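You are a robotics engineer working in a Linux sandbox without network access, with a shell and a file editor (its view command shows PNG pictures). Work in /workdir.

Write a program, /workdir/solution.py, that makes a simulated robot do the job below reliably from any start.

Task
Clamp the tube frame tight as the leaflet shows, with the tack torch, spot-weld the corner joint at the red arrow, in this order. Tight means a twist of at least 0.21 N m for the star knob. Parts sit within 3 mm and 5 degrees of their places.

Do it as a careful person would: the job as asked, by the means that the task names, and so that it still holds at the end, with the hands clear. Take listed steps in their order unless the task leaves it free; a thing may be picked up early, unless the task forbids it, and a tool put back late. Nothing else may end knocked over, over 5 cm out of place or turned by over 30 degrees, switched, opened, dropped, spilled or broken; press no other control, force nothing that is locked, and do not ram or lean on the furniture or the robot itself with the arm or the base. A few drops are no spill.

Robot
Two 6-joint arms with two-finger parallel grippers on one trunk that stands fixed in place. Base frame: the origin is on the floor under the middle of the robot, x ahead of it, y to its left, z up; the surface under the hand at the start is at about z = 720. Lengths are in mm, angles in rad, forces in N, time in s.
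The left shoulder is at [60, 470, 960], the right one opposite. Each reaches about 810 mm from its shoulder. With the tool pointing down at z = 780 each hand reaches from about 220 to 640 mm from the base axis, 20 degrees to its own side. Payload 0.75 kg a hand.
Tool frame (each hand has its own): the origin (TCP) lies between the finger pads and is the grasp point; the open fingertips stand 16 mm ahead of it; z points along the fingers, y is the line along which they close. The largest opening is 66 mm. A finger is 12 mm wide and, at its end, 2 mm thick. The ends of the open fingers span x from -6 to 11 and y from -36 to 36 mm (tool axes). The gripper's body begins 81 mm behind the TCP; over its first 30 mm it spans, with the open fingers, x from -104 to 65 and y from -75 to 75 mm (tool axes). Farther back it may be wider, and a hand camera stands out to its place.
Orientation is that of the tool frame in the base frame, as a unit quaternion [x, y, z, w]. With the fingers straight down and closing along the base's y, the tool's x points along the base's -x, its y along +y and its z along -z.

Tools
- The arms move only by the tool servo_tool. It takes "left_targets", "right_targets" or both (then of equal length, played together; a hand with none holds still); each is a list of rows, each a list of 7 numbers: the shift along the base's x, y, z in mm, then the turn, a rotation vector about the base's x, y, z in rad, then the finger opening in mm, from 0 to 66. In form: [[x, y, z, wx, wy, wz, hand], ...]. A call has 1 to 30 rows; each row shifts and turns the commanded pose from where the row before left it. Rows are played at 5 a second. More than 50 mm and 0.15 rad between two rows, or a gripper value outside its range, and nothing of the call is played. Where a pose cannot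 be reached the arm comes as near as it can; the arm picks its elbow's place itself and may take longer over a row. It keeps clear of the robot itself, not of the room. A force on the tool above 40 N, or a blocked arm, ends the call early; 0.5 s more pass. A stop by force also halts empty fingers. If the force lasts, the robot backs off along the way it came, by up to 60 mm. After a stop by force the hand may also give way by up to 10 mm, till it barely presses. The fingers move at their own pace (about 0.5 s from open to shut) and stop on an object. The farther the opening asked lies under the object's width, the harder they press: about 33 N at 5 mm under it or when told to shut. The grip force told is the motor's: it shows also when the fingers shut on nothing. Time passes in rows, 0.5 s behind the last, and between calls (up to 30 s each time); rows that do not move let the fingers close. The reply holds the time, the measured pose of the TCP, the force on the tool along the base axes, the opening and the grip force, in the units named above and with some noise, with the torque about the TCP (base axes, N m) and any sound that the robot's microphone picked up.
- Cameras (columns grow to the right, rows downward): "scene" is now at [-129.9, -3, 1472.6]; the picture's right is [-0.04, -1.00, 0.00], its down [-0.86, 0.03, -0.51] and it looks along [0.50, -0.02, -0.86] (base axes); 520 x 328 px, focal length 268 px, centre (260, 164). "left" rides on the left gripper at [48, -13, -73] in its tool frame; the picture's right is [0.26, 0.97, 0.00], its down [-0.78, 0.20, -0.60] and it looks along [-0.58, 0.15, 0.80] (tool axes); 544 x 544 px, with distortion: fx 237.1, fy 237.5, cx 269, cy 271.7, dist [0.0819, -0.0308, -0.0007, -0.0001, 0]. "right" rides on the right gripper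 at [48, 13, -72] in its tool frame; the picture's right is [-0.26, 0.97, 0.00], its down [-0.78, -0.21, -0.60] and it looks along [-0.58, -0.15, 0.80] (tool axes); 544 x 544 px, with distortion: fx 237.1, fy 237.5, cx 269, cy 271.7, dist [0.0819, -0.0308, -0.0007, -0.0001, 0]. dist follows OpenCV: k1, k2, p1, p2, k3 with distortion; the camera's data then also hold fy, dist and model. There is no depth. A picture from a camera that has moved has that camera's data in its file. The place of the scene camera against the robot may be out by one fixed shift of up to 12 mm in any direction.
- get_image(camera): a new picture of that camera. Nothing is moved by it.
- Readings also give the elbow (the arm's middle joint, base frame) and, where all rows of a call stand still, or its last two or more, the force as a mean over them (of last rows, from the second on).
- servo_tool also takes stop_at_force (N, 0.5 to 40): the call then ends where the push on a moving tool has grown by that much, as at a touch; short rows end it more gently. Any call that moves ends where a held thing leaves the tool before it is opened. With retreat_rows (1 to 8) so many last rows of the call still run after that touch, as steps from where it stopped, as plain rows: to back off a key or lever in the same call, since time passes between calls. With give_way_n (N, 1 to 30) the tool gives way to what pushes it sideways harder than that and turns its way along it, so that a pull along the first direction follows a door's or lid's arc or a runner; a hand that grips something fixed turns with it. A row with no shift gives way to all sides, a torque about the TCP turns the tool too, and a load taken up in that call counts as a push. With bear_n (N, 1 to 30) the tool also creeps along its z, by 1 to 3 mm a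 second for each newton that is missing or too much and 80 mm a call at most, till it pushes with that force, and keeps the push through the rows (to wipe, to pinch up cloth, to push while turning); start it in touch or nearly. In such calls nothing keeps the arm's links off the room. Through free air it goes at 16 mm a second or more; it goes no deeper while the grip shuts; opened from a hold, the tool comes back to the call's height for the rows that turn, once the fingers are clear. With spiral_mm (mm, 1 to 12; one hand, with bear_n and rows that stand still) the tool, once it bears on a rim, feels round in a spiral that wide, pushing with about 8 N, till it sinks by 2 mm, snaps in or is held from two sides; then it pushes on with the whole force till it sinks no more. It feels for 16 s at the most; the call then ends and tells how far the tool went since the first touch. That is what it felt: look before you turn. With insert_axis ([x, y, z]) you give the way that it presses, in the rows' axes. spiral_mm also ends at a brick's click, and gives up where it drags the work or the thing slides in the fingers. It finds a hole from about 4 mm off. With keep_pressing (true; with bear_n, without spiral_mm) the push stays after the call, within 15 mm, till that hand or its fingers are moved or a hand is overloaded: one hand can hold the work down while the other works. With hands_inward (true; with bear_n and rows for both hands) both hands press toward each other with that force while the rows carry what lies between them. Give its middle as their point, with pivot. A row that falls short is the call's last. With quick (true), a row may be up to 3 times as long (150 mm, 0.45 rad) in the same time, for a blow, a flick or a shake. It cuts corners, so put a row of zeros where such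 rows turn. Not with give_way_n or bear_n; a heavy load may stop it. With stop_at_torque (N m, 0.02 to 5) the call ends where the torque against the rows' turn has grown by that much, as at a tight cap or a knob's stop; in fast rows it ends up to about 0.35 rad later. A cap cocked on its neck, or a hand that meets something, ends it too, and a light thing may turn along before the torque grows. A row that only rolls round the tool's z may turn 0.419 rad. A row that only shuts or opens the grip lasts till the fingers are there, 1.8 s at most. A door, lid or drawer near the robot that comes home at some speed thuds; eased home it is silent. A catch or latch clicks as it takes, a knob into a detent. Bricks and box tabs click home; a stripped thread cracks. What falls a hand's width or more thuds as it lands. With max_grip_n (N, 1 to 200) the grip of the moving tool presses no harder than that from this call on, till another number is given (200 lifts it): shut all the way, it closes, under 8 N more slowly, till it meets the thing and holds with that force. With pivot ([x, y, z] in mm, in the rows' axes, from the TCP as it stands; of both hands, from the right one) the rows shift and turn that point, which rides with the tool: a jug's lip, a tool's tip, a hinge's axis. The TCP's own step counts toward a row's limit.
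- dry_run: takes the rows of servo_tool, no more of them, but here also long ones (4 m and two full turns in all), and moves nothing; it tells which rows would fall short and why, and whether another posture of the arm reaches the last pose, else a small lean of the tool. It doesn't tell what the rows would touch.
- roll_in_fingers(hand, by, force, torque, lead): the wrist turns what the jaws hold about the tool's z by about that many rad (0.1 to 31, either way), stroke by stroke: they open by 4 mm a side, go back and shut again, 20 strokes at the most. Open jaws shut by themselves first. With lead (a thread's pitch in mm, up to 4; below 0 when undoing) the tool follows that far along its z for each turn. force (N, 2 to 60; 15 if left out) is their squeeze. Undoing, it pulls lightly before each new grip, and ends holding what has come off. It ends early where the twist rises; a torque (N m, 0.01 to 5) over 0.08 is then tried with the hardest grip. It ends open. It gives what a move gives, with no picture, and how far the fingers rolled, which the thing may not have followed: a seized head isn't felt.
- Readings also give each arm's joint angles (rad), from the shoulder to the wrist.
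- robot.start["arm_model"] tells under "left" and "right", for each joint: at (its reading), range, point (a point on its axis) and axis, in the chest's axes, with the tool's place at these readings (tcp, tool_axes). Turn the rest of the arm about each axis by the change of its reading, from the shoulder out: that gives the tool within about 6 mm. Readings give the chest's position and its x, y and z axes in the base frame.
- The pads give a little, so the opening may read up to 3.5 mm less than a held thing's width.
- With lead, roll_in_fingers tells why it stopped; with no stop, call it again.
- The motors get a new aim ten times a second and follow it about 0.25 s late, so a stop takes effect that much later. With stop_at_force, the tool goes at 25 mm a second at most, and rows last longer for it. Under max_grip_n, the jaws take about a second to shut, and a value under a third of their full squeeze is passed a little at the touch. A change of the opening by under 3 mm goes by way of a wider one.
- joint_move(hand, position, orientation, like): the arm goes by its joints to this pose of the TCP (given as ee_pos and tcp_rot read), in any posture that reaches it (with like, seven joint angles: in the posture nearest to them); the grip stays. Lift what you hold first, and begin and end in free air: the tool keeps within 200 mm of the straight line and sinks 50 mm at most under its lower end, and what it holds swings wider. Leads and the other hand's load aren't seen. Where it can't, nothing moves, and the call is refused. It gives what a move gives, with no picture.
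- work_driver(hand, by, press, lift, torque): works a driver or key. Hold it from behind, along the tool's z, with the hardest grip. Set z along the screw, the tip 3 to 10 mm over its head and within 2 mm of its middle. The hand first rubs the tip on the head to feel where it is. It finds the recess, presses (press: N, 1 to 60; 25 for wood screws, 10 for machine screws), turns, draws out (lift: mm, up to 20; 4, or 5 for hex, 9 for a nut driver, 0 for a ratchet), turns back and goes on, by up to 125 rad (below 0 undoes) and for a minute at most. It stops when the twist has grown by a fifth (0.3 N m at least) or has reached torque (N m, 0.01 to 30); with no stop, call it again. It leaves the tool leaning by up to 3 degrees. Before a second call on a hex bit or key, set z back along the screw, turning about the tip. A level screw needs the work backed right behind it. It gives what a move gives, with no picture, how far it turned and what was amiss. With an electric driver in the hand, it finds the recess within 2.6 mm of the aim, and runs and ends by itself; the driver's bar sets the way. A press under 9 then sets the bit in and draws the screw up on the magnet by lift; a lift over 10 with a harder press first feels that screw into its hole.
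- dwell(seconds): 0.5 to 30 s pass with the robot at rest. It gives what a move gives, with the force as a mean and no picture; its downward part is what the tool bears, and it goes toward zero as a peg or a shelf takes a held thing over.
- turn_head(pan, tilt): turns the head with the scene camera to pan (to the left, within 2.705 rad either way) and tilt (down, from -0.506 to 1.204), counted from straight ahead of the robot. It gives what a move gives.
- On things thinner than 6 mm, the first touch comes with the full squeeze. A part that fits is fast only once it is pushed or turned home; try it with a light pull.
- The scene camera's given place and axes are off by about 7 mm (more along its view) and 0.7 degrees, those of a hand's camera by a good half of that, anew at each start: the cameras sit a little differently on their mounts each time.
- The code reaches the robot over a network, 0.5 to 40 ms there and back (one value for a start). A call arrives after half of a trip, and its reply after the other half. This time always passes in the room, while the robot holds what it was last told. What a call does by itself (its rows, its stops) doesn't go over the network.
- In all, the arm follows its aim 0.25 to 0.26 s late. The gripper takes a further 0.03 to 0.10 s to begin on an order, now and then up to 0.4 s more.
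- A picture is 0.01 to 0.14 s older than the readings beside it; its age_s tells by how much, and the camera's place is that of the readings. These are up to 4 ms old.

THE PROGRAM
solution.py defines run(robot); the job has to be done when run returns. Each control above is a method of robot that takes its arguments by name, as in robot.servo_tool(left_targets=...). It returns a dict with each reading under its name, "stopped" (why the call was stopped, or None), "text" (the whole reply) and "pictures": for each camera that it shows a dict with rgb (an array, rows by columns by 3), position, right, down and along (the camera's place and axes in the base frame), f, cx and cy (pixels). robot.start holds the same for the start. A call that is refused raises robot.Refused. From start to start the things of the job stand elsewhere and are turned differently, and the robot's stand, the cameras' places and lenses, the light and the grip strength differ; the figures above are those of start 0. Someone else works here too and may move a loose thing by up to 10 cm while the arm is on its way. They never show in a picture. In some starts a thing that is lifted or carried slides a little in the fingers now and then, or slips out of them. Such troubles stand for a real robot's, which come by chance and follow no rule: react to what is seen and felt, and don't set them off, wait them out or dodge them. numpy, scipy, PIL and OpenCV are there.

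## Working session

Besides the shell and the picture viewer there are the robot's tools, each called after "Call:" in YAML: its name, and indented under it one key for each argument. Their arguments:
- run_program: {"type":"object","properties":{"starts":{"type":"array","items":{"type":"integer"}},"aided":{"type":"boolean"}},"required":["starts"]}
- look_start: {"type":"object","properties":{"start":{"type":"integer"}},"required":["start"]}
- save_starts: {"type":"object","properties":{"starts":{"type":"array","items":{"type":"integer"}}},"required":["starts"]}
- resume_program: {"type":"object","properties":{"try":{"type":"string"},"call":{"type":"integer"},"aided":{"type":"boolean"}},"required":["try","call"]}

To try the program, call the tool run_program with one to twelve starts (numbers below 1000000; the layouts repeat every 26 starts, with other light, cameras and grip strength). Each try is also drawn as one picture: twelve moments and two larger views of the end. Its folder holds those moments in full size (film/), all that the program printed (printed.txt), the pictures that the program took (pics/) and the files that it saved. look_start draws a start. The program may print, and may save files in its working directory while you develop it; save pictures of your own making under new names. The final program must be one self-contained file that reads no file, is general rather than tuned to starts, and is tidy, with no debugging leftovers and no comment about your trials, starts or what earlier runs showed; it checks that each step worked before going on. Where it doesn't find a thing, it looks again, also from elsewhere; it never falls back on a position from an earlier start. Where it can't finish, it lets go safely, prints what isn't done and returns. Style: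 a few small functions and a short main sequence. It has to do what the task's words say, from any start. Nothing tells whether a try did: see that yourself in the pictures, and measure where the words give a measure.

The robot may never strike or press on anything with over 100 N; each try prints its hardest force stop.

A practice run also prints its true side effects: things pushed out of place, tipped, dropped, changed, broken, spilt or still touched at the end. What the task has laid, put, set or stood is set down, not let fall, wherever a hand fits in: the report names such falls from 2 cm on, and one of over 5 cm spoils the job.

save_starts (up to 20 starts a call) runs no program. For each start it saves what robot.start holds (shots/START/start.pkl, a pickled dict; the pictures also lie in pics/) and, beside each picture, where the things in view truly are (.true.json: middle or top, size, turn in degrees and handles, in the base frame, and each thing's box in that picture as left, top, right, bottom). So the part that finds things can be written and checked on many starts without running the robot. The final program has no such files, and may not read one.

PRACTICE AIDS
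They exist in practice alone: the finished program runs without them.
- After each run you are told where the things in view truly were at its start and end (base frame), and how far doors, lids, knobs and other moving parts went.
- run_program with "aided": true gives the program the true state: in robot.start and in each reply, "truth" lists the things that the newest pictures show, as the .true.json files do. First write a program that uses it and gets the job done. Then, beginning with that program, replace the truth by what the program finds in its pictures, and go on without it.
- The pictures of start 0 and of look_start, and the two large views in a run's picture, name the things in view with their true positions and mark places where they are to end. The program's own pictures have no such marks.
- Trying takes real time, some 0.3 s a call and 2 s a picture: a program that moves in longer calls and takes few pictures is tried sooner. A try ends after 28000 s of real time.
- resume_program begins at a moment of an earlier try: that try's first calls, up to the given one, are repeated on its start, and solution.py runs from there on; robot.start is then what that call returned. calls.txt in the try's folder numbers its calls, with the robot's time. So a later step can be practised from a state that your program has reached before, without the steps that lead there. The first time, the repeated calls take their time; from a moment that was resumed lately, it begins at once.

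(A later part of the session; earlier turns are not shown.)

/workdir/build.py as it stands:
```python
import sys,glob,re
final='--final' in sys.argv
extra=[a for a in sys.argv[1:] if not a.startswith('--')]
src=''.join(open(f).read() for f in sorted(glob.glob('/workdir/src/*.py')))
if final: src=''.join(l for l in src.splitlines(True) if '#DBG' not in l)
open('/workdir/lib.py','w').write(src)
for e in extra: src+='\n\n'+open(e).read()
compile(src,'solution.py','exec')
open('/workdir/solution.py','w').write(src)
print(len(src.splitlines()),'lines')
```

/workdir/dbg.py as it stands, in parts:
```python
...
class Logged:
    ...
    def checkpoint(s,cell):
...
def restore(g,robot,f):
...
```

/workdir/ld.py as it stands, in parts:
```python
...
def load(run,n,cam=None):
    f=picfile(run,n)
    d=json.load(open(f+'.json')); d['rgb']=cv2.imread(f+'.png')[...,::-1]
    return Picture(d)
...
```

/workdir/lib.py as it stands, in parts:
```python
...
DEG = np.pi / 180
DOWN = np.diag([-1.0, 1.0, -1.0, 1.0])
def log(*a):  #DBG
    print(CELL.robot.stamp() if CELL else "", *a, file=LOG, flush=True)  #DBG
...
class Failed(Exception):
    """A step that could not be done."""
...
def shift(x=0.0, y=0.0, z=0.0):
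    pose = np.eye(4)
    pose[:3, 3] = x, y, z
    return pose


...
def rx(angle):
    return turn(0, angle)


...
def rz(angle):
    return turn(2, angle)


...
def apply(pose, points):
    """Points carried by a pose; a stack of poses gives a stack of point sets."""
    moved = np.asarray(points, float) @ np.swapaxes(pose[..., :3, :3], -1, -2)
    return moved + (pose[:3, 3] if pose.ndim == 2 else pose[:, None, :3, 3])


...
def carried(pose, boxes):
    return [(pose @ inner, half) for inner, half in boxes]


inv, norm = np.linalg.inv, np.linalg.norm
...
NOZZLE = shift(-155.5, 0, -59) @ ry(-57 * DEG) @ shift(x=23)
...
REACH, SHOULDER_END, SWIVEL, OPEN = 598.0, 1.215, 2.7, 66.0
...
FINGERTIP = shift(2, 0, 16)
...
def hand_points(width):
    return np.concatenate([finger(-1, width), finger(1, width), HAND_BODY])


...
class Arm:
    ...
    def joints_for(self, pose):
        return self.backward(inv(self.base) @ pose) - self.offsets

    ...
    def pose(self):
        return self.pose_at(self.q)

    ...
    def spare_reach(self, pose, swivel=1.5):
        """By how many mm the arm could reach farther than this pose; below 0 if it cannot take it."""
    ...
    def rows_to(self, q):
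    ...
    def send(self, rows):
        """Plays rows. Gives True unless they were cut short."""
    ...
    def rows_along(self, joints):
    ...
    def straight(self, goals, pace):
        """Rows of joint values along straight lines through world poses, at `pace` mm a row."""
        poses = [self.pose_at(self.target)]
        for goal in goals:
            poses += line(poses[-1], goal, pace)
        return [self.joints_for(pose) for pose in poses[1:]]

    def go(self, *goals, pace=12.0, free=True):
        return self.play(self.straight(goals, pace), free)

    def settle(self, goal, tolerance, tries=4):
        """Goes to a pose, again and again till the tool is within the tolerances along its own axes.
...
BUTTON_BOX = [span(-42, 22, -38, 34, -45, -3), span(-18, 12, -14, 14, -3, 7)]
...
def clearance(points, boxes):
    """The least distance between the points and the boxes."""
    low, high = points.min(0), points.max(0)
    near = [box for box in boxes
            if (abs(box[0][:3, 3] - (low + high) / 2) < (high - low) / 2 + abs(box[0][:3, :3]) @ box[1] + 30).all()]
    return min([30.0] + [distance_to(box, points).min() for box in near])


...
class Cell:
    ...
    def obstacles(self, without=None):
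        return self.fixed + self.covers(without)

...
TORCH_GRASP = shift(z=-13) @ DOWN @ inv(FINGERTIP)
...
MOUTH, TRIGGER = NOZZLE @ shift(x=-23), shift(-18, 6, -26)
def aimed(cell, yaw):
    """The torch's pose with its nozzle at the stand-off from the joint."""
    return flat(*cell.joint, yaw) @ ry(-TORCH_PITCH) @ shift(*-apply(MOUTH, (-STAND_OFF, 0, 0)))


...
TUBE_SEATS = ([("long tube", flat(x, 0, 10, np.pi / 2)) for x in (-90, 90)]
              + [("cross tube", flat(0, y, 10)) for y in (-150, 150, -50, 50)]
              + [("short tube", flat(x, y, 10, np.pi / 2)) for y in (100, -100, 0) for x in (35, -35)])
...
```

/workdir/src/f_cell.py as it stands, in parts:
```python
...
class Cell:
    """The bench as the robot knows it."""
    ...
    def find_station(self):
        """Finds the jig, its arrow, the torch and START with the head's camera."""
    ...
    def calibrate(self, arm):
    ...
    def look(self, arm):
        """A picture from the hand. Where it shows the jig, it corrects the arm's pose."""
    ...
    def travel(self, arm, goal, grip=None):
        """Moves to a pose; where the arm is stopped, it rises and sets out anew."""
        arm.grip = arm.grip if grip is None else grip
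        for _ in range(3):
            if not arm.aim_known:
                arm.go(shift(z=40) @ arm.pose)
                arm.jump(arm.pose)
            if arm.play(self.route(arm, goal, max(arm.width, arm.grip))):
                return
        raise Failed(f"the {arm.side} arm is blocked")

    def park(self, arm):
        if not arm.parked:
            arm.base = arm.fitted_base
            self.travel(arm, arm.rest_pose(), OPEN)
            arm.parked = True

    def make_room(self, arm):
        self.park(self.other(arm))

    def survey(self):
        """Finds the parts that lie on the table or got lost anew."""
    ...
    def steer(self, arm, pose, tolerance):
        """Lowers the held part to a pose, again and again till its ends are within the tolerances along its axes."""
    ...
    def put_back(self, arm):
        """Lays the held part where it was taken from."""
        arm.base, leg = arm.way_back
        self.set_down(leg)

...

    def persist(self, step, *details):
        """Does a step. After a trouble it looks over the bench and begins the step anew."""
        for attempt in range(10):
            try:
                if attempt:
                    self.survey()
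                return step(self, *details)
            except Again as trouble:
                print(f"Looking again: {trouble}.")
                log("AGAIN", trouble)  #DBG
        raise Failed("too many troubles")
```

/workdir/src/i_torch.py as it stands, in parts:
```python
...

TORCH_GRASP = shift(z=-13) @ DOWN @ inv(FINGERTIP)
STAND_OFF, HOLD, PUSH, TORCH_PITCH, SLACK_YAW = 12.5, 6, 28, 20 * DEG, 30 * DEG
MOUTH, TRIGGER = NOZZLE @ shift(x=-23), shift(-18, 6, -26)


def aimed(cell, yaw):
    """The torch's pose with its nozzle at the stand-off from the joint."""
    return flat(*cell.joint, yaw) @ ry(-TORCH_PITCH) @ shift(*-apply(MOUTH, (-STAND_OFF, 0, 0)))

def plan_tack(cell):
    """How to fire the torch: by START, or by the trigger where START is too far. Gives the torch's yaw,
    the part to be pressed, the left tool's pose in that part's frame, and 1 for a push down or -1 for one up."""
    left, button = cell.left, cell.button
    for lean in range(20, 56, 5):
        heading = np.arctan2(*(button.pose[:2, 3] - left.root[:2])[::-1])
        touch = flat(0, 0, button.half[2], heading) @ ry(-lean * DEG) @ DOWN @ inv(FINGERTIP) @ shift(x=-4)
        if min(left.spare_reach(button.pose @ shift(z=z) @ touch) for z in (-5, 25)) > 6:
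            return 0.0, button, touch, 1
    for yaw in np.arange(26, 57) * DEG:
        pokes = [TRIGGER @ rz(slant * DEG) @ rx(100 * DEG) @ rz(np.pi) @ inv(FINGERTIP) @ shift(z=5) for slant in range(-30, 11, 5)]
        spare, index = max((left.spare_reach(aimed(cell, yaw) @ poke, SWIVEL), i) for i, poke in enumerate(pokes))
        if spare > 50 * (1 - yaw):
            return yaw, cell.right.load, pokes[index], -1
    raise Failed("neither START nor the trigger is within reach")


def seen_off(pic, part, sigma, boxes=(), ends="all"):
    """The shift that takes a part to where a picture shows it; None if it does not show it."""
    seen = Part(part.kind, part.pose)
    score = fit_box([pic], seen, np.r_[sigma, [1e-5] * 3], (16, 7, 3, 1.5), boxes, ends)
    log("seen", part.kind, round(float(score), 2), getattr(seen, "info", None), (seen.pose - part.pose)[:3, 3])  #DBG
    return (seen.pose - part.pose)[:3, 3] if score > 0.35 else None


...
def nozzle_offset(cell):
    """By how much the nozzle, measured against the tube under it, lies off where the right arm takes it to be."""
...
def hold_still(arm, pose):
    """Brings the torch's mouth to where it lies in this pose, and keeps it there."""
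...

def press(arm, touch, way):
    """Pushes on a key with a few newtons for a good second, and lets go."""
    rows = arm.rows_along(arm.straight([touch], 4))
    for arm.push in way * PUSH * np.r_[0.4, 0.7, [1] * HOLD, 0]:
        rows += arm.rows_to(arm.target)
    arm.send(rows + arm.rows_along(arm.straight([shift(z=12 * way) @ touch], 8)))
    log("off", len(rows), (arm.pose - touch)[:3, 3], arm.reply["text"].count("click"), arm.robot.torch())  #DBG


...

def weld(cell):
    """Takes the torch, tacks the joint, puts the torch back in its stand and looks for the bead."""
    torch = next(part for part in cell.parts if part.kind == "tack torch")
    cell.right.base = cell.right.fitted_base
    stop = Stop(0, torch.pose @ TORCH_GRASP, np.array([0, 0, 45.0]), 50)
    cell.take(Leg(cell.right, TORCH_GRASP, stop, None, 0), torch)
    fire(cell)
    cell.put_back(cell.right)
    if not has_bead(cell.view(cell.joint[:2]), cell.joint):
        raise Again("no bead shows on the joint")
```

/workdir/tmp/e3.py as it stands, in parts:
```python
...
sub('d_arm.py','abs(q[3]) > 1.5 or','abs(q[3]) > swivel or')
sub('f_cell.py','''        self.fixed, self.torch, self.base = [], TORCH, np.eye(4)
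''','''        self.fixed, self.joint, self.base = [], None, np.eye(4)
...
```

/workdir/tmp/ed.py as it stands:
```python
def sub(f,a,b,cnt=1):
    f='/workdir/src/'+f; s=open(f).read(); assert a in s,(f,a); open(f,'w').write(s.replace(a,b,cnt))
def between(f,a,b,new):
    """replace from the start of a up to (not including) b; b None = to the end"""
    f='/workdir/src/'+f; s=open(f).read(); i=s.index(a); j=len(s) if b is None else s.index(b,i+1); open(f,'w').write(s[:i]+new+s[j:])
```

```bash
cd /workdir && cat src/g_fit.py src/h_knob.py dbg.py lg.sh show.py tmp/ed.py exp/w0.py exp/w1.py; ls runs | tail -30
```

```text
# ---------------------------------------------------------------- fitting the tubes

def tipped(seat, part, end, along, height, slope):
    """The part's pose with one end that far along and above its seat, and the other end `slope` mm higher."""
    corner = shift(end * part.half[0], 0, -part.half[2])
    return seat @ shift(end * along, 0, height) @ corner @ ry(end * slope / (2 * part.half[0])) @ inv(corner)


def lower(cell, arm, seat, rim, tolerance, tries):
    """Aligns the held part just above what stands `rim` mm over its seat and lowers it past that.
    Where it lands on top, it is lifted and tried again, later also a little aside. Gives whether it got past."""
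    for attempt in range(tries):
        aim = seat @ shift(*circle(7)[3 * attempt % 7] * max(attempt - 3, 0) / 6)
        cell.steer(arm, shift(z=rim + 5) @ aim, tolerance)
        arm.go(shift(z=rim - 9) @ aim @ inv(arm.hold), pace=3, free=False)
        log("lowered", arm.load.off(seat).ravel())  #DBG
        if arm.load.off(seat)[:, 2].mean() < rim - 3.5:
            return True
    return False


def press_home(arm, seat):
    """Pushes the held part lightly till it is down."""
    for push in (2, 5, 8):
        arm.push = push
        arm.go(seat @ inv(arm.hold), pace=3, free=False)
        log("press", arm.load.off(seat).ravel())  #DBG
        if arm.load.off(seat)[:, 2].mean() < 1.2:
            break
    arm.push = 0


def insert_tube(cell, leg):
    """Dips one end between the neighbours, slides it up to one of them, and lowers the other end."""
    arm, seat = leg.arm, leg.leave.tool @ inv(leg.grasp)
    tube = arm.load
    rim = BLOCK_TOP if tube.kind == "long tube" else 20.0
    end = max((-1, 1), key=lambda end: min(arm.spare_reach(tipped(seat, tube, end, 0, rim, 10) @ leg.grasp), 25))
    for _ in range(4):
        cell.travel(arm, shift(z=rim + 20) @ seat @ shift(x=18) @ inv(arm.hold))
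        cell.watch(arm)
        cell.steer(arm, tipped(seat, tube, end, -5, rim + 8, 10), (2.5, 1.5, 4.0))
        steps = ((-5, rim - 8, 10), (3, rim - 8, 10), (2, rim - 9, 0), (0, -1, 0))
        arm.go(*(tipped(seat, tube, end, *step) @ inv(arm.hold) for step in steps), pace=3, free=False)
        press_home(arm, seat)
        cell.watch(arm)
        log("in?", tube.off(seat).ravel())  #DBG
        if (tube.off(seat)[:, 2] < 5).all():
            break
    check_seat(cell, leg, seat)


def check_seat(cell, leg, seat):
    """Lets go of the part, and looks whether it is in its seat."""
    part = cell.release(leg.arm, leg.leave)
    pics, guess = cell.views(leg.arm, leg.leave, 2), part.pose
    sigma = np.array([0.01, 1.5, 3, 1e-5, 3 / part.half[0], 1.5 / part.half[0]])
    for part.pose, reaches in ((seat, (6, 3, 1.5)), (guess, (16, 7, 3, 1.5))):
        score = fit_box(pics, part, sigma, reaches, cell.covers(part), "none")
        log("check", round(float(score), 2), getattr(part, "info", None), part.off(seat).ravel(), cell.robot.truth(part))  #DBG
        if score > 0.55:
            break
    part.lost = score < 0.4
    if part.lost or abs(part.off(seat)[:, 1]).max() > 2.2 or part.off(seat)[:, 2].max() > 3:
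        raise Again(f"the {part.kind} is not in its seat")


def insert_bar(cell, leg):
    """Lowers the bar's holes over both studs."""
    arm, seat = leg.arm, leg.leave.tool @ inv(leg.grasp)
    rim = STUD_TOP - 20
    cell.travel(arm, shift(z=rim + 15) @ seat @ inv(arm.hold))
    cell.watch(arm)
    for _ in range(3):
        lower(cell, arm, seat, rim, (1.2, 1.2, 3), 12)
        cell.watch(arm)
        if (arm.load.off(seat)[:, 2] < rim - 2).all():
            break
    else:
        raise Failed("the bar does not go over the studs")
    press_home(arm, seat)
    check_seat(cell, leg, seat)


# ---------------------------------------------------------------- the knobs

KNOB_STARTED, KNOB_HOME, KNOB_WIDTH, PITCH = 47.0, 40.0, 30.7, 1.25
SNUG, TIGHT, WRIST_FRICTION = 0.12, 0.35, 0.08


def swing(arm, seat, grasp, start, end, hop=0.0):
    """Turns the hand about the stud; with open fingers it hops, so as to come down on its place."""
    shares = np.linspace(0, 1, int(abs(end - start) / 0.13) + 2)[1:]
    poses = [shift(z=hop) @ seat @ rz(start + u * (end - start)) @ grasp for u in shares]
    poses += [seat @ rz(end) @ grasp] if hop else []
    return arm.play([arm.joints_for(pose) for pose in poses], free=hop > 0)


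def start_knob(cell, leg):
    """Sets the knob on its stud and gives it a first turn. A light pull tells whether the thread has taken."""
    arm, seat = leg.arm, leg.leave.tool @ inv(leg.grasp)
    cell.travel(arm, shift(z=20) @ seat @ rz(STROKE / 2) @ inv(arm.hold))
    for attempt in range(16):
        aim = seat @ shift(*circle(7)[3 * attempt % 7] * np.clip(attempt - 1, 0, 9) / 4)
        cell.steer(arm, shift(z=8) @ aim @ rz(STROKE / 2), (1, 1, 3))
        arm.go(shift(z=-2) @ aim @ rz(STROKE / 2) @ inv(arm.hold), pace=3, free=False)
        log("set on", untwist(inv(seat) @ arm.load.pose)[:3], cell.robot.truth(arm.load))  #DBG
        swing(arm, shift(z=-2) @ aim, inv(arm.hold), STROKE / 2, -STROKE / 2)
        down = arm.pose
        arm.go(shift(z=10) @ down, pace=4, free=False)
        log("pulled", (arm.pose - down)[:3, 3], cell.robot.truth(arm.load))  #DBG
        if arm.pose[2, 3] - down[2, 3] < 4.5:
            cell.release(arm, leg.leave)
            return
        swing(arm, shift(z=10) @ aim, inv(arm.hold), -STROKE / 2, STROKE / 2)
    raise Failed("the knob does not take on its stud")


def best_turn(cell, knob, haste):
    """The arm, grasp and stop for turning a knob on its stud, and half of their stroke.
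    In haste a wide stroke counts, otherwise an upright hand, which holds best."""
    ways = []
    for arm, (_, grasp), half in itertools.product(cell.arms, grasps(knob), np.array([30, 45, 60, 75]) * DEG):
        arm.base = arm.fitted_base
        sweep = np.linspace(-half, half, 5)
        stop = best_stop(arm, knob, grasp, equal_poses(knob, knob.pose), knob.pose, cell.obstacles(knob), sweep)
        cost = 8 * grasp[0, 2] ** 2 + 3 / half if haste else 25 * grasp[0, 2] ** 2 + half
        ways += [(cost + stop.cost, arm, grasp, stop, half)] if stop else []
    if not ways:
        raise Failed("the knob is out of reach")
    return min(ways, key=lambda way: way[0])[1:]


def regrip(arm, seat, grasp, start, end):
    """Opens, turns the hand back and takes the knob anew. Gives whether it is in the fingers."""
    arm.set_grip(46, 1)
    for _ in range(4):
        if not swing(arm, seat, grasp, start, end, hop=6):
            break
        start, off = end, apply(inv(seat @ rz(end)), (arm.pose @ inv(grasp))[:3, 3])
        if (abs(off) < (2.5, 3, 2.5)).all():
            arm.set_grip(0, 1)
            log("regrip", arm.width, off)  #DBG
            return abs(arm.width - KNOB_WIDTH) < 2.5
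    return False


def turn_knob(cell, knob, twist):
    """Turns a knob down in steps till the wrist feels this twist against it."""
    arm, grasp, stop, half = best_turn(cell, knob, twist < TIGHT)
    seat, step = stop.tool @ inv(grasp), (15 if twist < TIGHT else 5) * DEG
    log("TURN", arm.side, "lean", np.arcsin(grasp[0, 2]) / DEG, "half", half / DEG)  #DBG
    cell.make_room(arm)
    cell.refind(cell.views(arm, stop, 1), knob, 3, 3)
    knob.pose = seat
    cell.travel(arm, shift(*stop.away) @ stop.tool, 46)
    cell.look(arm)
    arm.settle(shift(z=12) @ seat @ rz(half) @ grasp, (2, 2, 4))
    angle, gripped_at, felt = half, None, 0
    for _ in range(int(16 * np.pi / step)):
        if gripped_at is None or angle < -half + step / 2:
            start, angle = angle, half if angle < -half + 2.5 * step else angle
            if not regrip(arm, seat, grasp, start, angle):
                break
            gripped_at = (arm.pose @ inv(grasp))[:2, 3]
        start, angle = angle, -half if seat[2, 3] > KNOB_HOME + 0.9 and twist < TIGHT else angle - step
        if not swing(arm, seat, grasp, start, angle):
            break
        seat[2, 3] = max(seat[2, 3] - PITCH * (start - angle) / (2 * np.pi), KNOB_HOME)
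        felt, drift = (-arm.twist - WRIST_FRICTION) / abs(grasp[2, 2]), norm((arm.pose @ inv(grasp))[:2, 3] - gripped_at)
        log("   twist", round(felt, 2), arm.width, round(drift, 1), cell.robot.yaw(knob))  #DBG
        if felt > twist:
            break
        if drift > 4.5 or arm.width < KNOB_WIDTH - 1.6:
            gripped_at = None
    arm.set_grip(46, 1)
    arm.go(shift(*stop.away) @ arm.pose, pace=8)
    if felt <= twist:
        raise Again("the knob is not tight yet")
    return felt


def clamp(cell, seat):
    """Sees to it that a knob sits on this stud and is tight."""
    knob = cell.bring("star knob", seat, start_knob)
    turn_knob(cell, knob, SNUG)
    print(f"The knob is tight at {turn_knob(cell, knob, TIGHT):.2f} N m.")
import pickle, time, traceback, os, json
import numpy as np
class Logged:
    """dev wrapper: logs calls and replies without pixels"""
    def __init__(s, robot):
        s._r=robot; s.log=[]; s.start=robot.start; s.Refused=robot.Refused; s.n=0; s.extra=[]; s.t=robot.start.get('t',0); s.tr=robot.start.get('truth'); s.J=None; s.g=None
    def __getattr__(s,name):
        f=getattr(s._r,name)
        def call(**kw):
            rep=f(**kw); s.n+=1; s.t=rep.get('t',s.t)
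            s.tr=rep.get('truth') or s.tr
            s.log.append((s.n,name,kw,{k:v for k,v in rep.items() if k!='pictures'}))
            for l in rep['text'].split('\n'):
                if any(w in l for w in ('sound','heard','click','thud','crack')): s.g['log']('SOUND',l)
            return rep
        return call
    def stamp(s): return f'[{s.n} {s.t:.0f}s]'
    def note(s,**kw): s.extra.append((s.n,kw))
    def things(s):
        t=s.tr
        if not t: return []
        if isinstance(t,dict): t=t.get('things') or sum((v if isinstance(v,list) else v.get('things',[]) for v in t.values()),[])
        return t
    def truth(s,part):
        if not s.tr: return ''
        b=s.g['CELL'].base; o=np.linalg.inv(b)[:3,3]
        J=np.array([round((o[0]-15)/50)*50+15,round((o[1]-40)/50)*50+40,732])
        c=[t for t in s.things() if t['name']==part.kind]
        if not c: return 'T?'
        t=min(c,key=lambda t:np.linalg.norm(np.array(t['centre'])-J-part.pose[:3,3]))
        yaw=np.degrees(np.arctan2(part.pose[1,0],part.pose[0,0]))
        return f"T-err {part.pose[:3,3]-(np.array(t['centre'])-J)} yaw {(yaw-t['yaw']+90)%180-90:.1f} tilt {t.get('tilt')}/{np.degrees(np.arccos(min(part.pose[2,2],1))):.1f}"
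    def checkpoint(s,cell):
        r=cell.robot
        cell.robot=None
        for a in cell.arms: a.robot=None
        st=dict(cell={k:v for k,v in cell.__dict__.items() if k not in('arms','left','right','parts','button')},button=getattr(cell,'button',None) and cell.button.pose,
                parts=[dict(p.__dict__) for p in cell.parts],
                arms=[{k:(v if k!='load' else (cell.parts.index(v) if v in cell.parts else None)) for k,v in a.__dict__.items() if k not in('reply','way_back')} for a in cell.arms])
        cell.robot=r
        for a in cell.arms: a.robot=r
        pickle.dump(st,open(f'state_{s.n}.pkl','wb')); s.g['log']('CHECKPOINT',s.n,'t',s.t); s.dump()
    def dump(s): pickle.dump((s.log,s.extra),open('log.pkl','wb'))
def restore(g,robot,f):
    st=pickle.load(open(f,'rb'))
    cell=g['Cell'].__new__(g['Cell']); cell.__dict__.update(st['cell']); cell.robot=robot; cell.parts=[]
    for d in st['parts']:
        p=g['Part'](d['kind'],d['pose']); p.__dict__.update(d); cell.parts.append(p)
    cell.button=g['Part']('start button',st['button']) if st.get('button') is not None else None
    cell.arms=[]
    for d in st['arms']:
        a=g['Arm'].__new__(g['Arm']); a.__dict__.update(d); a.robot=robot; a.load=None if d['load'] is None else cell.parts[d['load']]; a.reply=robot.start; cell.arms.append(a)
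    cell.left,cell.right=cell.arms
    return cell
def run(robot,g):
    robot=Logged(robot); robot.g=g; g['LOG']=open('dbg.txt','w'); t0=time.time()
    try:
        if robot.start.get('t',0)>0 and 'RESUME' in g:
            g['CELL']=cell=restore(g,robot,g['RESUME']); g['resumed'](cell)
        else:
            g['CELL']=cell=g['Cell'](robot); g['job'](cell)
    except BaseException:
        traceback.print_exc(file=g['LOG']); print(traceback.format_exc()[-400:])
    finally:
        robot.dump(); print('real',round(time.time()-t0),'s'); g['LOG'].close()
def _yaw(s,part):
    t=s.log[-1][3].get('truth')
    if not t: return ''
    b=s.g['CELL'].base; o=np.linalg.inv(b)[:3,3]
    J=np.array([round((o[0]-15)/50)*50+15,round((o[1]-40)/50)*50+40,732])
    c=[x for x in t if x['name']==part.kind and np.linalg.norm(np.array(x['centre'])-J-part.pose[:3,3])<30]
    return [(x['yaw'],x['centre'][2]-732) for x in c]
Logged.yaw=_yaw
def _torch(s):
    rep=next(l[3] for l in s.log[::-1] if 'right_ee_pos' in l[3]); t=rep.get('truth') or []
    g=s.g; b=g['CELL'].base; o=np.linalg.inv(b)[:3,3]
    J=np.array([round((o[0]-15)/50)*50+15,round((o[1]-40)/50)*50+40,732])
    R=g['CELL'].right; q=R.backward(_read(rep,'right')); out=[(R.pose_at(q)@R.hold@g['MOUTH'])[:3,3],rep['right_ft_force'][2]] if R.load else []
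    return out+[(x['yaw'],x['tilt'],np.array(x['handles'][0])-J) for x in t if x['name']=='tack torch']
def _read(rep,side):
    from scipy.spatial.transform import Rotation
    P=np.eye(4); P[:3,3]=rep[side+'_ee_pos']; P[:3,:3]=Rotation.from_quat(rep[side+'_tcp_rot']).as_matrix(); return P
Logged.torch=_torch
#!/bin/bash
# lg.sh RUN pattern [width]
cat /workdir/runs/$1*/dbg.txt | sed 's/array//g; s/np.float64//g; s/ \+/ /g; s/\[ /[/g; s/ \]/]/g' | grep -E "$2" | cut -c1-${3:-150}
"""show.py run n1 n2 ... : hand pictures with the model (as it was before the fit) drawn in"""
import sys; sys.path.insert(0,'/workdir')
from ld import *
def looks(run):
    log,ex=pickle.load(open(run+'/log.pkl','rb')); return log,{n:e for n,e in ex if e['kind']=='look'}
def hidden(pic,e):
    for side in (-1, 1):
        points = apply(inv(e['mount']), finger(side, e['width']+.7))
        for near in (points[:len(points) // 2], points[len(points) // 3:]):
            cv2.fillConvexPoly(pic.hidden, cv2.convexHull(pic.pixels(near[near[:, 2] > 5]).round().astype(np.int32)), 1.0)
    pic.hidden = cv2.dilate(pic.hidden, np.ones((3, 3)))
def getpic(run,n,L):
    p=load(run,n)
    if n in L: p.pose=L[n]['cam']; hidden(p,L[n])
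    return p
def draw(p,parts,k=1.,mask=True,gamma=.8):
    im=(255*(cv2.resize(p.rgb,None,fx=k,fy=k,interpolation=cv2.INTER_CUBIC).clip(0,255)/255)**gamma).astype(np.uint8)
    for kind,pose in parts:
        pt=Part(kind,pose); a,b,c=pt.half
        if kind=='star knob': e=np.array([(r*np.cos(t),r*np.sin(t),c) for t in np.arange(0,6.28,.2) for r in (4,16)])
        else: e=box_edges(pt,apply(inv(pose),p.pose[:3,3]))[0][:,0]
        X=apply(inv(p.pose)@pose,e); X=X[X[:,2]>10]
        for u,v in (p.pixels(X)+.5)*k-.5:
            if 0<=u<im.shape[1]-1 and 0<=v<im.shape[0]-1: im[int(round(v)),int(round(u))]=(255,0,255) if kind!='clamp bar' else (0,255,0)
    if mask:
        cs,_=cv2.findContours(cv2.resize(p.hidden,None,fx=k,fy=k,interpolation=0).astype(np.uint8),cv2.RETR_LIST,cv2.CHAIN_APPROX_NONE); cv2.drawContours(im,cs,-1,(0,120,0),1)
    return im[::-1,::-1].copy()
if __name__=='__main__':
    a=sys.argv[1:]; k=1.;cols=3
    if a[0].startswith('-'): k,cols=map(float,a.pop(0)[1:].split(',')); cols=int(cols)
    run=glob.glob(f'/workdir/runs/{int(a[0]):03d}_start{a[0].split(":")[1]}' if ':' in a[0] and 0 else (f'/workdir/runs/{int(a[0].split(":")[0]):03d}_start'+(a[0].split(':')[1] if ':' in a[0] else '*')))[0]
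    log,L=looks(run); ims=[]
    for n in map(int,a[1:]):
        p=getpic(run,n,L); im=draw(p,L[n]['parts'] if n in L else [],k)
        if p.rgb.shape[0]!=p.rgb.shape[1]: im=im[::-1,::-1].copy()
        cv2.putText(im,str(n),(4,16),0,.6,(255,255,0),2); ims.append(im)
    save('a.png',tile(ims,cols))
def sub(f,a,b,cnt=1):
    f='/workdir/src/'+f; s=open(f).read(); assert a in s,(f,a); open(f,'w').write(s.replace(a,b,cnt))
def between(f,a,b,new):
    """replace from the start of a up to (not including) b; b None = to the end"""
    f='/workdir/src/'+f; s=open(f).read(); i=s.index(a); j=len(s) if b is None else s.index(b,i+1); open(f,'w').write(s[:i]+new+s[j:])
def prepare(cell):
    for a in cell.arms: cell.park(a)
    pic=cell.scene_picture(); torch=find_torch(pic); cell.joint=np.array([-80,-150,20.]); cell.button=find_button(pic); log('button',cell.button.pose[:3,3],torch.pose[:3,3])
    cell.parts.append(torch)
    cell.fixed = (GROUND + SURROUNDINGS + carried(cell.base, TRUNK) + carried(torch.pose, STAND) + carried(cell.button.pose, BUTTON_BOX))
RESUME='/workdir/runs/024_start0/state_831.pkl'
def resumed(cell):
    prepare(cell); weld(cell); log(cell.robot.torch()); cell.park(cell.right)
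012_start0
012_start17
013_start17
014_start17
015_start17
016_start17
017_start17
018_start17
019_start17
020_start17
021_start17
022_start17
023_start17
024_start0
025_start0
026_start0
027_start0
028_start0
029_start0
030_start0
031_start0
032_start0
033_start0
034_start0
035_start0
036_start0
037_start0
038_start0
039_start0
040_start0
```

```bash
cd /workdir && cat tmp/u5.py; cat ld.py; ls runs/032_start0 runs/033_start0; cat runs/033_start0/printed.txt | tail; ./lg.sh 032 '.' 200 | tail -50
```

```text
from u1 import *
for J in [(515,-110),(465,-110),(515,-60),(515,-10),(465,-60),(465,-10),(465,40),(415,-10),(415,40)]:
    for a in cell.arms: a.base=shift(-J[0],-J[1],-732)
    B=shift(189,70,33); heading=np.arctan2(*(B[:2,3]-L.root[:2])[::-1]); o=[]
    for lean in range(20,66,5):
        touch = flat(0, 0, 8, heading) @shift(-4)@ ry(-lean * DEG) @ DOWN @ inv(FINGERTIP) @ shift(x=-6)
        o.append(round(min(L.spare_reach(B@shift(z=z)@touch) for z in (-4,10))))
    print(J,round(norm(B[:2,3]-L.root[:2])),o,'R',[round(Rr.spare_reach(shift(z=z)@aimed(0,20,0)@G)) for z in (0,30)],Rr.joints_for(aimed(0,20,0)@G),'stand',[round(Rr.spare_reach(shift(60,-420,91+z)@G)) for z in (0,45)])
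import sys,json,pickle,glob,os; sys.path.insert(0,'/workdir')
from lib import *
np.set_printoptions(precision=2,suppress=True,linewidth=200)
_c={}
def picfile(run,n):
    if run not in _c:
        log,_=pickle.load(open(run+'/log.pkl','rb'))
        fs=sorted((f for f in glob.glob(run+'/pics/*.png') if not os.path.basename(f).startswith('000')),key=lambda f:int(os.path.basename(f).split('_')[0]))
        ns=[l[0] for l in log if l[1]=='get_image']
        _c[run]=dict(zip(ns,fs[len(fs)-len(ns):]))
    return _c[run][n][:-4]
def load(run,n,cam=None):
    f=picfile(run,n)
    d=json.load(open(f+'.json')); d['rgb']=cv2.imread(f+'.png')[...,::-1]
    return Picture(d)
def save(f,im): cv2.imwrite('/workdir/tmp/'+f,np.ascontiguousarray(np.clip(im,0,255).astype(np.uint8)[...,::-1]))
def ortho(pic,pose,x0,x1,y0,y1,res,gamma=1.0,step=10):
    """image of the plane z=0 of pose; x to the right, y up; grid"""
    X,Y=np.meshgrid(np.arange(x0,x1,res),np.arange(y1,y0,-res))
    uv=pic.project(apply(pose,np.stack([X,Y,0*X],-1).reshape(-1,3))).reshape(*X.shape,2).astype(np.float32)
    im=cv2.remap(pic.rgb,uv,None,cv2.INTER_CUBIC); im=(255*(np.clip(im,0,255)/255)**gamma).astype(np.uint8)
    ov=im.copy()
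    for x in range(int(np.ceil(x0/step))*step,int(x1),step):
        u=int(round((x-x0)/res)); cv2.line(ov,(u,0),(u,im.shape[0]),(0,255,0) if x%50 else (255,0,255),1)
    for y in range(int(np.ceil(y0/step))*step,int(y1),step):
        v=int(round((y1-y)/res)); cv2.line(ov,(0,v),(im.shape[1],v),(0,255,0) if y%50 else (255,0,255),1)
    im=cv2.addWeighted(im,.75,ov,.25,0)
    for x in range(int(np.ceil(x0/50))*50,int(x1),50): cv2.putText(im,str(x),(int((x-x0)/res),12),0,.4,(255,255,0),1)
    for y in range(int(np.ceil(y0/50))*50,int(y1),50): cv2.putText(im,str(y),(0,int((y1-y)/res)),0,.4,(255,255,0),1)
    return im
def tile(ims,cols):
    H=max(i.shape[0] for i in ims);W=max(i.shape[1] for i in ims); rows=(len(ims)+cols-1)//cols
    M=np.zeros((rows*H,cols*W,3),np.uint8)
    for k,i in enumerate(ims): M[k//cols*H:k//cols*H+i.shape[0],k%cols*W:k%cols*W+i.shape[1]]=np.clip(i,0,255)
    return M
runs/032_start0:
calls.txt
dbg.txt
film
film.png
log.pkl
pics
printed.txt
solution.py

runs/033_start0:
calls.txt
dbg.txt
film
film.png
log.pkl
pics
printed.txt
solution.py
real 61 s
[1 1409s] button [191.14 69.77 33.] [61.8 -420.11 91.]
[5 1413s] refind tack torch 0.71 (271, 258, 99, 50) [-2.89 -0.32 -0.52 0. -0.68 0.63] T-err [26.9 -0.4 22.48] yaw 0.1 tilt 0/0.7
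[7 1415s] refind tack torch 0.66 (124, 123, 36, 17) [-0.98 0.24 0. 0. -0. 0.04] T-err [25.92 -0.16 22.47] yaw 0.2 tilt 0/0.7
[10 1419s] gripped 31.5 [0.35 -0.13 1.88] 32.2
[12 1421s] watch 0.85 (93, 79, 24, 19) [-0.55 0.83 0.43 0.04 0.04 0.09] T-err [25.27 0.43 21.59] yaw 0.0 tilt 1/0.1
[12 1421s] TACK 26.0 tack torch
[15 1425s] watch 0.88 (79, 77, 24, 15) [0.15 -0.01 0.36 0.01 0. 0.] T-err [15.04 6.51 29.67] yaw 0.6 tilt 19/19.7
[15 1425s] steer [-1.45 0.04 -0.35 -1.46 -0.85 -1.08]
[17 1431s] seen nozzle 1.0 (44, 44, 10, 10) [-0.1 0.06 0.04]
[17 1431s] seen cross tube 0.74 (53, 39, 0, 0) [0. 0.01 -0.71]
[19 1437s] seen tack torch 0.71 (52, 37, 40, 34) [-0.46 -2.42 -1.56]
[22 1440s] aim [-0.68 -1.23 -0.11]
[24 1443s] push -5 [-1.67 -0.23 -3.11] 0 [([-78.89, -150.71, 30.54]), (-154.0, 19, ([37., -95., 140.]))]
[25 1443s] push -10 [-1.85 -0.34 -2.27] 0 [([-78.69, -150.81, 30.63]), (-154.0, 19, ([37., -95., 140.]))]
[26 1444s] push -15 [-1.72 -0.64 -1.72] 0 [([-78.49, -151.01, 30.83]), (-154.0, 19, ([37., -95., 140.]))]
[27 1445s] push -20 [-1.84 -0.44 0.] 0 [([-78.1 , -150.69, 30.68]), (-154.0, 19, ([38., -95., 140.]))]
[28 1446s] push -25 [-1.66 -0.86 0.7] 0 [([-77.99, -150.89, 31.28]), (-154.0, 19, ([38., -95., 141.]))]
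[29 1446s] push -30 [-1.49 -0.67 1.38] 0 [([-77.29, -150.83, 31.73]), (-154.0, 19, ([38., -95., 141.]))]
[30 1447s] push -35 [-1.15 -0.48 2.58] 0 [([-77.02, -150.46, 32.78]), (-154.0, 19, ([38., -95., 142.]))]
[31 1448s] push -40 [-0.63 -0.6 4.18] 0 [([-76.45, -150.37, 33.74]), (-154.0, 19, ([39., -95., 144.]))]
[35 1453s] tight travel -2.482368458186606 0.9264224071699516
[39 1464s] watch 0.99 (78, 78, 24, 17) [0.07 -0.01 0.43 0.01 -0.11 0.01] T-err [25.49 0.15 22.67] yaw 0.3 tilt 0/1.3
[39 1464s] steer [2.79 -3.91 3.01 2.79 -3.62 4.34]
[40 1465s] steer [1.41 0.01 0.82 1.41 0.19 1.44]
[46 1474s] bead 0.11679616
[49 1484s] bead 0.15496041
[51 1486s] bead 0.14646305
[53 1489s] bead 0.1448421
Traceback (most recent call last):
 File "/workdir/dbg.py", line 59, in run
 g['CELL']=cell=restore(g,robot,g['RESUME']); g['resumed'](cell)
 ~~~~~~~~~~~~^^^^^^
 File "solution.py", line 1661, in resumed
 prepare(cell); weld(cell); log(cell.robot.torch()); cell.park(cell.right)
 ~~~~~~~~~~~~~~~~^^
 File "/workdir/dbg.py", line 79, in _torch
 R=g['CELL'].right; q=R.backward(_read(s.log[-1][3],'right')); out=[(R.pose_at(q)@R.hold@g['MOUTH'])[:3,3]] if R.load else []
 ~~~~~^^^^^^^^^^^^^^^^^^^^^^
 File "/workdir/dbg.py", line 83, in _read
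 P=np.eye(4); P[:3,3]=rep[side+'_ee_pos']; P[:3,:3]=Rotation.from_quat(rep[side+'_tcp_rot']).as_matrix(); return P
 ~~~^^^^^^^^^^^^^^^^
KeyError: 'right_ee_pos'
```

```bash
cd /workdir && cat tmp/u1.py | head -40; ls pics shots | head -40; ls tmp/*.png | head -80
```

```text
import sys; sys.path.insert(0,'/workdir')
from show import *
import dbg, lib
st=pickle.load(open('/workdir/shots/0/start.pkl','rb'))
class R: start=st
cell=dbg.restore(vars(lib),R,'/workdir/runs/024_start0/state_831.pkl')
L,Rr=cell.arms
for a in cell.arms: a.offsets=np.zeros(6)
G=shift(0,0,-13)@DOWN@inv(FINGERTIP)
def aimed(y,p,r): return shift(-80,-150,20)@rz(y*DEG)@ry(-p*DEG)@rx(r*DEG)@shift(*-apply(NOZZLE,(-35.5,0,0)))
def poke(al,ga,ro,over): return shift(-22,6,-27)@rz(al*DEG)@rx((90+ga)*DEG)@rz(ro*DEG)@shift(-2*1,0,over-16)
if __name__=='__main__':
  for J in [(515,-110),(465,-110),(515,-60),(515,-10)]:
    for a in cell.arms: a.base=shift(-J[0],-J[1],-732)
    print(J)
    for ps in (25,30,35,40,45,50,55,60):
        res=[]
        for th,ph,al,ga,ro in itertools.product((5,12,20,28),(0,10,20),(-30,-20,-10,0,10,20),(-8,0,8),(180,0)):
            T=aimed(ps,th,ph); P=T@poke(al,ga,ro,5)
            res.append((round(L.spare_reach(P,2.7)),th,ph,al,ga,ro))
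        out=[]
        for ph in (0,10,20):
            b=max(r for r in res if r[2]==ph); T=aimed(ps,*b[1:3]); P=T@poke(*b[3:],5)
            out.append((b,round(norm(apply(T,(110,0,0))-[346,-256,71])),round(Rr.spare_reach(T@G))))
        print(ps,*out,L.joints_for(P), (P[:3,2]).round(2))
pics:

shots:
0
1
10
11
12
13
14
15
16
17
18
19
2
20
21
22
23
24
25
3
4
5
6
7
8
9
tmp/a.png
tmp/c.png
```

View /workdir/runs/032_start0/film.png

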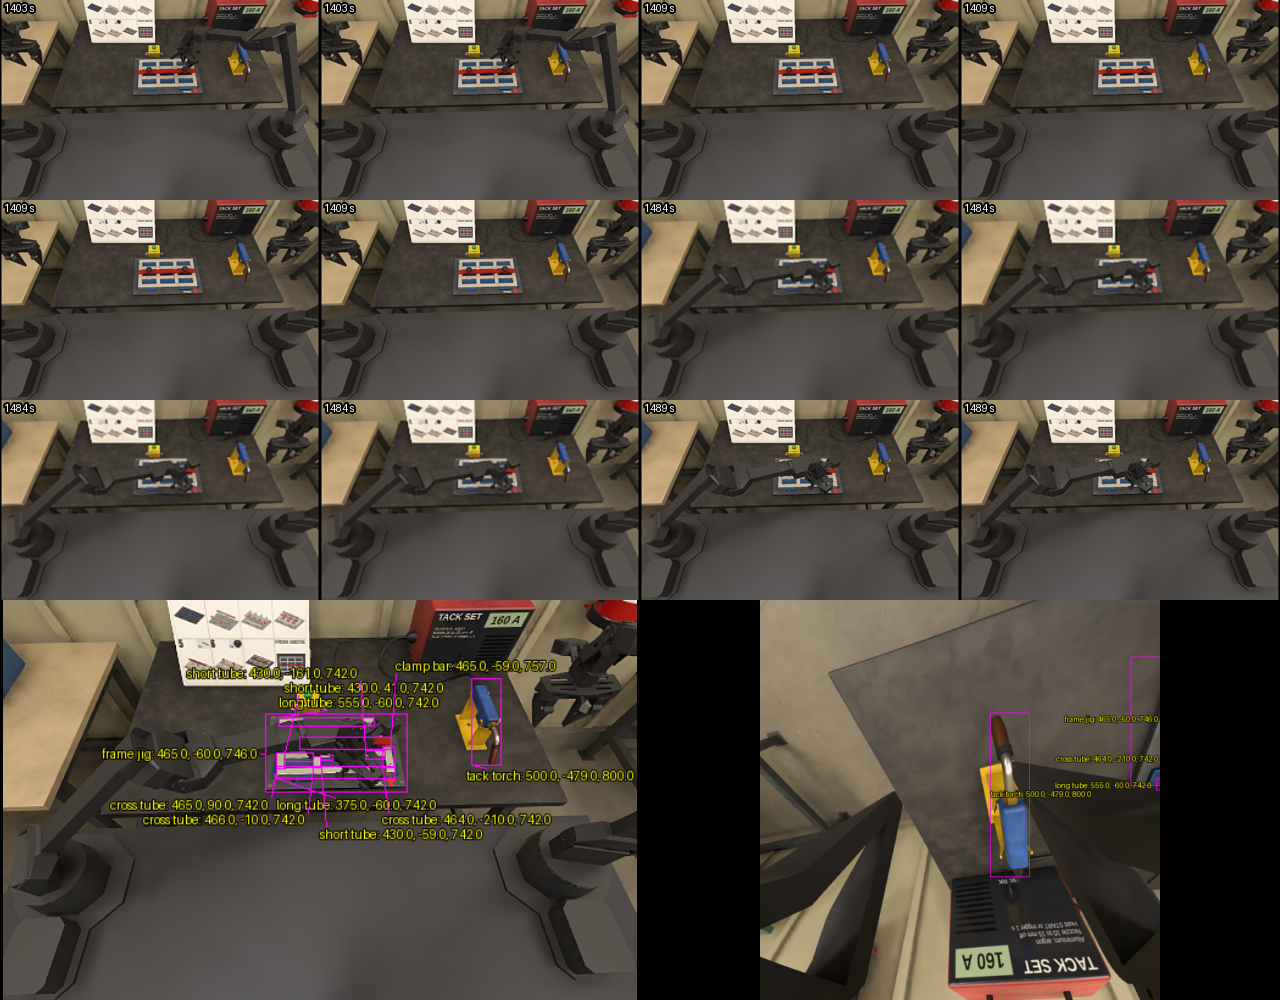

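```bash
cd /workdir && python3 build.py >/dev/null && cat > tmp/u6.py <<'E'
import sys; sys.path.insert(0,'/workdir')
from show import *
import dbg, lib
st=pickle.load(open('/workdir/shots/0/start.pkl','rb'))
class R: start=st
cell=dbg.restore(vars(lib),R,'/workdir/runs/024_start0/state_831.pkl')
L,Rr=cell.arms; cell.joint=np.array([-80,-150,20.])
for a in cell.arms: a.offsets=np.zeros(6)
for J in [(515,-110),(465,-110),(515,-60),(515,-10),(465,-60),(465,-10),(465,40),(415,-10),(415,40)]:
    for a in cell.arms: a.base=shift(-J[0],-J[1],-732)
    for yaw in np.arange(26, 57) * DEG:
        pokes = [TRIGGER @ rz(slant * DEG) @ rx(100 * DEG) @ rz(np.pi) @ inv(FINGERTIP) @ shift(z=5) for slant in range(-30, 11, 5)]
        sp=[L.spare_reach(aimed(cell, yaw) @ poke, SWIVEL) for poke in pokes]
        if max(sp) > 50 * (1 - yaw): break
    i=int(np.argmax(sp)); T=aimed(cell,yaw); P=T@pokes[i]
    away = shift(z=-12) @ shift(*-45 * P[:3, 2])
    print(J,round(yaw/DEG),np.round(sp).astype(int),'\n   L',L.joints_for(P),'away',L.joints_for(away@P),round(L.spare_reach(away@P,SWIVEL)),'away2',L.joints_for(away@away@P),'\n   R',Rr.joints_for(T@TORCH_GRASP),round(Rr.spare_reach(T@TORCH_GRASP)),'clear',[round(clearance(apply(A@P,hand_points(0)),cell.obstacles()+carried(shift(189,70,33),BUTTON_BOX)),1) for A in (np.eye(4),away,away@away)], P[:3,3], P[:3,2])
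E
cd tmp && python3 u6.py
```

```text
(515, -110) 50 [-1 -1 -1 -1  9 -5 -1 -1 -1] 
   L [ 1.01  1.19  0.81 -2.35  0.28 -2.65] away [ 1.02  1.03  1.17 -2.63  0.45 -2.34] 62 away2 [ 1.04  0.91  1.43 -2.71  0.59 -2.23] 
   R [ 0.56  0.57  1.4   0.14  0.84 -0.4 ] 99 clear [30.0, np.float64(30.0), 30.0] [-12.99 -44.75 113.33] [ 0.68 -0.7  -0.22]
(465, -110) 38 [-15   6  18  -1  -1  -1   8  -6 -26] 
   L [ 0.94  1.18  0.8   2.03  0.26 -0.88] away [ 0.92  1.    1.16  2.44  0.39 -1.32] 62 away2 [ 0.89  0.88  1.42  2.56  0.52 -1.48] 
   R [ 0.59  0.45  1.61  0.04  0.73 -0.1 ] 138 clear [np.float64(29.4), np.float64(21.3), np.float64(23.7)] [  9.22 -60.63 113.92] [ 0.37 -0.89 -0.28]
(515, -60) 34 [ -1 -29  -2  13  21  -1  -1  -1   5] 
   L [ 0.85  1.17  0.86  2.34  0.32 -1.2 ] away [ 0.83  1.01  1.2   2.58  0.48 -1.47] 67 away2 [ 0.8   0.9   1.46  2.66  0.61 -1.58] 
   R [ 0.6   0.67  1.22 -0.    0.9   0.01] 70 clear [np.float64(24.7), np.float64(19.5), np.float64(15.8)] [ 13.42 -67.3  113.33] [ 0.46 -0.86 -0.22]
(515, -10) 26 [ -1 -33   3  25  34  42  47  -1  -1] 
   L [ 0.8   1.1   1.06  2.57  0.48 -1.45] away [ 0.77  0.98  1.34  2.66  0.64 -1.58] 89 away2 [ 0.75  0.89  1.57  2.7   0.77 -1.65] 
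   R [ 0.66  0.78  1.01 -0.08  1.01  0.24] 42 clear [np.float64(16.4), np.float64(16.1), np.float64(5.9)] [ 22.24 -81.41 112.7 ] [ 0.49 -0.86 -0.16]
(465, -60) 26 [ -1 -20   8  25  33  38  -1  -1  -1] 
   L [ 0.9   1.12  0.98  2.51  0.41 -1.38] away [ 0.88  0.99  1.29  2.64  0.56 -1.55] 80 away2 [ 0.85  0.89  1.53  2.69  0.7  -1.63] 
   R [ 0.65  0.53  1.47 -0.09  0.8   0.24] 111 clear [np.float64(19.1), np.float64(15.6), np.float64(5.2)] [ 23.12 -81.22 113.02] [ 0.41 -0.89 -0.19]
(465, -10) 26 [27 40 51 61 70 76 -1 -1 -1] 
   L [ 0.84  0.99  1.26  2.56  0.56 -1.48] away [ 0.81  0.9   1.5   2.62  0.69 -1.57] 117 away2 [ 0.78  0.82  1.71  2.64  0.81 -1.64] 
   R [ 0.73  0.63  1.28 -0.12  0.89  0.33] 80 clear [np.float64(19.1), np.float64(15.6), np.float64(5.2)] [ 23.12 -81.22 113.02] [ 0.41 -0.89 -0.19]
(465, 40) 26 [ 58  72  84  95 104 112  -1  -1  -1] 
   L [ 0.77  0.9   1.47  2.54  0.69 -1.52] away [ 0.73  0.82  1.68  2.57  0.81 -1.59] 151 away2 [ 0.69  0.76  1.86  2.57  0.92 -1.65] 
   R [ 0.79  0.77  1.04 -0.14  1.01  0.39] 46 clear [np.float64(19.1), np.float64(15.6), np.float64(5.2)] [ 23.12 -81.22 113.02] [ 0.41 -0.89 -0.19]
(415, -10) 26 [ 63  76  86  95 103  -1  -1  -1  -1] 
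   L [ 0.88  0.91  1.42  2.54  0.61 -1.49] away [ 0.85  0.82  1.64  2.58  0.73 -1.57] 143 away2 [ 0.81  0.75  1.83  2.59  0.84 -1.63] 
   R [ 0.8   0.52  1.49 -0.16  0.81  0.43] 115 clear [np.float64(22.0), np.float64(15.4), np.float64(5.7)] [ 24.02 -81.11 113.33] [ 0.33 -0.92 -0.22]
(415, 40) 26 [ 97 110 121 131 140  -1  -1  -1  -1] 
   L [ 0.81  0.82  1.62  2.52  0.73 -1.53] away [ 0.77  0.75  1.81  2.53  0.84 -1.6 ] 179 away2 [ 0.72  0.69  1.98  2.52  0.94 -1.65] 
   R [ 0.86  0.64  1.28 -0.17  0.91  0.5 ] 79 clear [np.float64(22.0), np.float64(15.4), np.float64(5.7)] [ 24.02 -81.11 113.33] [ 0.33 -0.92 -0.22]
```

```bash
cd /workdir && cp -r src tmp/src_0450 && cd tmp && cat > e1.py <<'E'
from ed import *
between('i_torch.py','TORCH_GRASP =','def aimed','''TORCH_GRASP = shift(z=-13) @ DOWN @ inv(FINGERTIP)
STAND_OFF, TORCH_PITCH, SLACK_YAW = 12.0, 20 * DEG, 30 * DEG
TRIGGER_PUSH, TRIGGER_ROWS = 28, 7
MOUTH, TRIGGER = NOZZLE @ shift(x=-23), shift(-18, 6, -26)


''')
between('i_torch.py','def plan_tack','def seen_off','''def plan_tack(cell):
    """The least yaw of the torch at which the left fingertips reach under its trigger, and their pose on the torch."""
    pokes = [TRIGGER @ rz(slant * DEG) @ rx(100 * DEG) @ rz(np.pi) @ inv(FINGERTIP) @ shift(z=5) for slant in range(-30, 11, 5)]
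    for yaw in np.arange(26, 57) * DEG:
        spares = [cell.left.spare_reach(aimed(cell, yaw) @ poke, SWIVEL) for poke in pokes]
        if max(spares) > 50 * (1 - yaw):
            return yaw, pokes[np.argmax(spares)]
    raise Failed("the trigger is not within reach")


''')
between('i_torch.py','def press(','def weld','''def pull_trigger(arm, touch):
    """Pushes the trigger up with a few newtons for a good second, and lets go."""
    rows = arm.rows_along(arm.straight([touch], 4))
    for arm.push in -TRIGGER_PUSH * np.r_[0.4, 0.7, [1] * TRIGGER_ROWS, 0]:
        rows += arm.rows_to(arm.target)
    arm.send(rows + arm.rows_along(arm.straight([shift(z=-12) @ touch], 8)))
    log("off", len(rows), (arm.pose - touch)[:3, 3], arm.robot.torch())  #DBG


def fire(cell):
    """Aims the held torch at the joint and pulls its trigger with the left hand."""
    left, right = cell.arms
    yaw, poke = plan_tack(cell)
    log("TACK", yaw / DEG)  #DBG
    above = shift(z=30) @ aimed(cell, min(yaw, SLACK_YAW))
    cell.travel(right, above @ inv(right.hold))
    cell.steer(right, shift(z=12) @ aimed(cell, yaw), (2.5, 2.5, 2.5))
    goal = shift(*-nozzle_offset(cell)) @ aimed(cell, yaw)
    touch = goal @ poke
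    cell.travel(left, shift(z=-12) @ touch @ shift(z=-45), 0)
    offset = seen_off(cell.look(left), right.load, (4, 3, 4))
    if offset is not None:
        touch = shift(*offset) @ touch
        if left.settle(shift(z=-12) @ touch, (2.5, 2.5, 2.5)) and hold_still(right, goal):
            pull_trigger(left, touch)
    left.go(shift(z=-12) @ touch @ shift(z=-45), touch @ shift(z=-90))
    right.go(above @ inv(right.hold))
    cell.park(left)


''')
sub('f_cell.py','''    def persist(self, step, *details):
        """Does a step. After a trouble it looks over the bench and begins the step anew."""
        for attempt in range(10):
            try:
                if attempt:
''','''    def let_go(self):
        """Puts back what a hand holds, and takes both hands out of the way."""
        for arm in self.arms:
            if arm.load:
                self.make_room(arm)
                self.put_back(arm)
        for arm in self.arms:
            self.park(arm)

    def persist(self, step, *details):
        """Does a step. After a trouble it looks over the bench and begins the step anew."""
        for attempt in range(10):
            try:
                if attempt:
''')
sub('f_cell.py','''anew."""
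        for arm in self.arms:
            self.park(arm)
        lost''','''anew."""
        self.let_go()
        lost''')
E
python3 e1.py && cd .. && cat > exp/q1.py <<'E'
def job(cell):
    cell.find_station()
    log('station',cell.joint,cell.parts[0].pose[:3,3],cell.button.pose[:3,3])
    cell.survey()
    for arm in cell.arms:
        cell.calibrate(arm)
    cell.survey()
    for kind, seat in (TUBE_SEATS[0],TUBE_SEATS[2]):
        cell.persist(Cell.bring, kind, seat, insert_tube)
    cell.let_go()
    cell.robot.checkpoint(cell)
    weld(cell)
    cell.let_go()
E
python3 build.py exp/q1.py
```

```text
1656 lines
```

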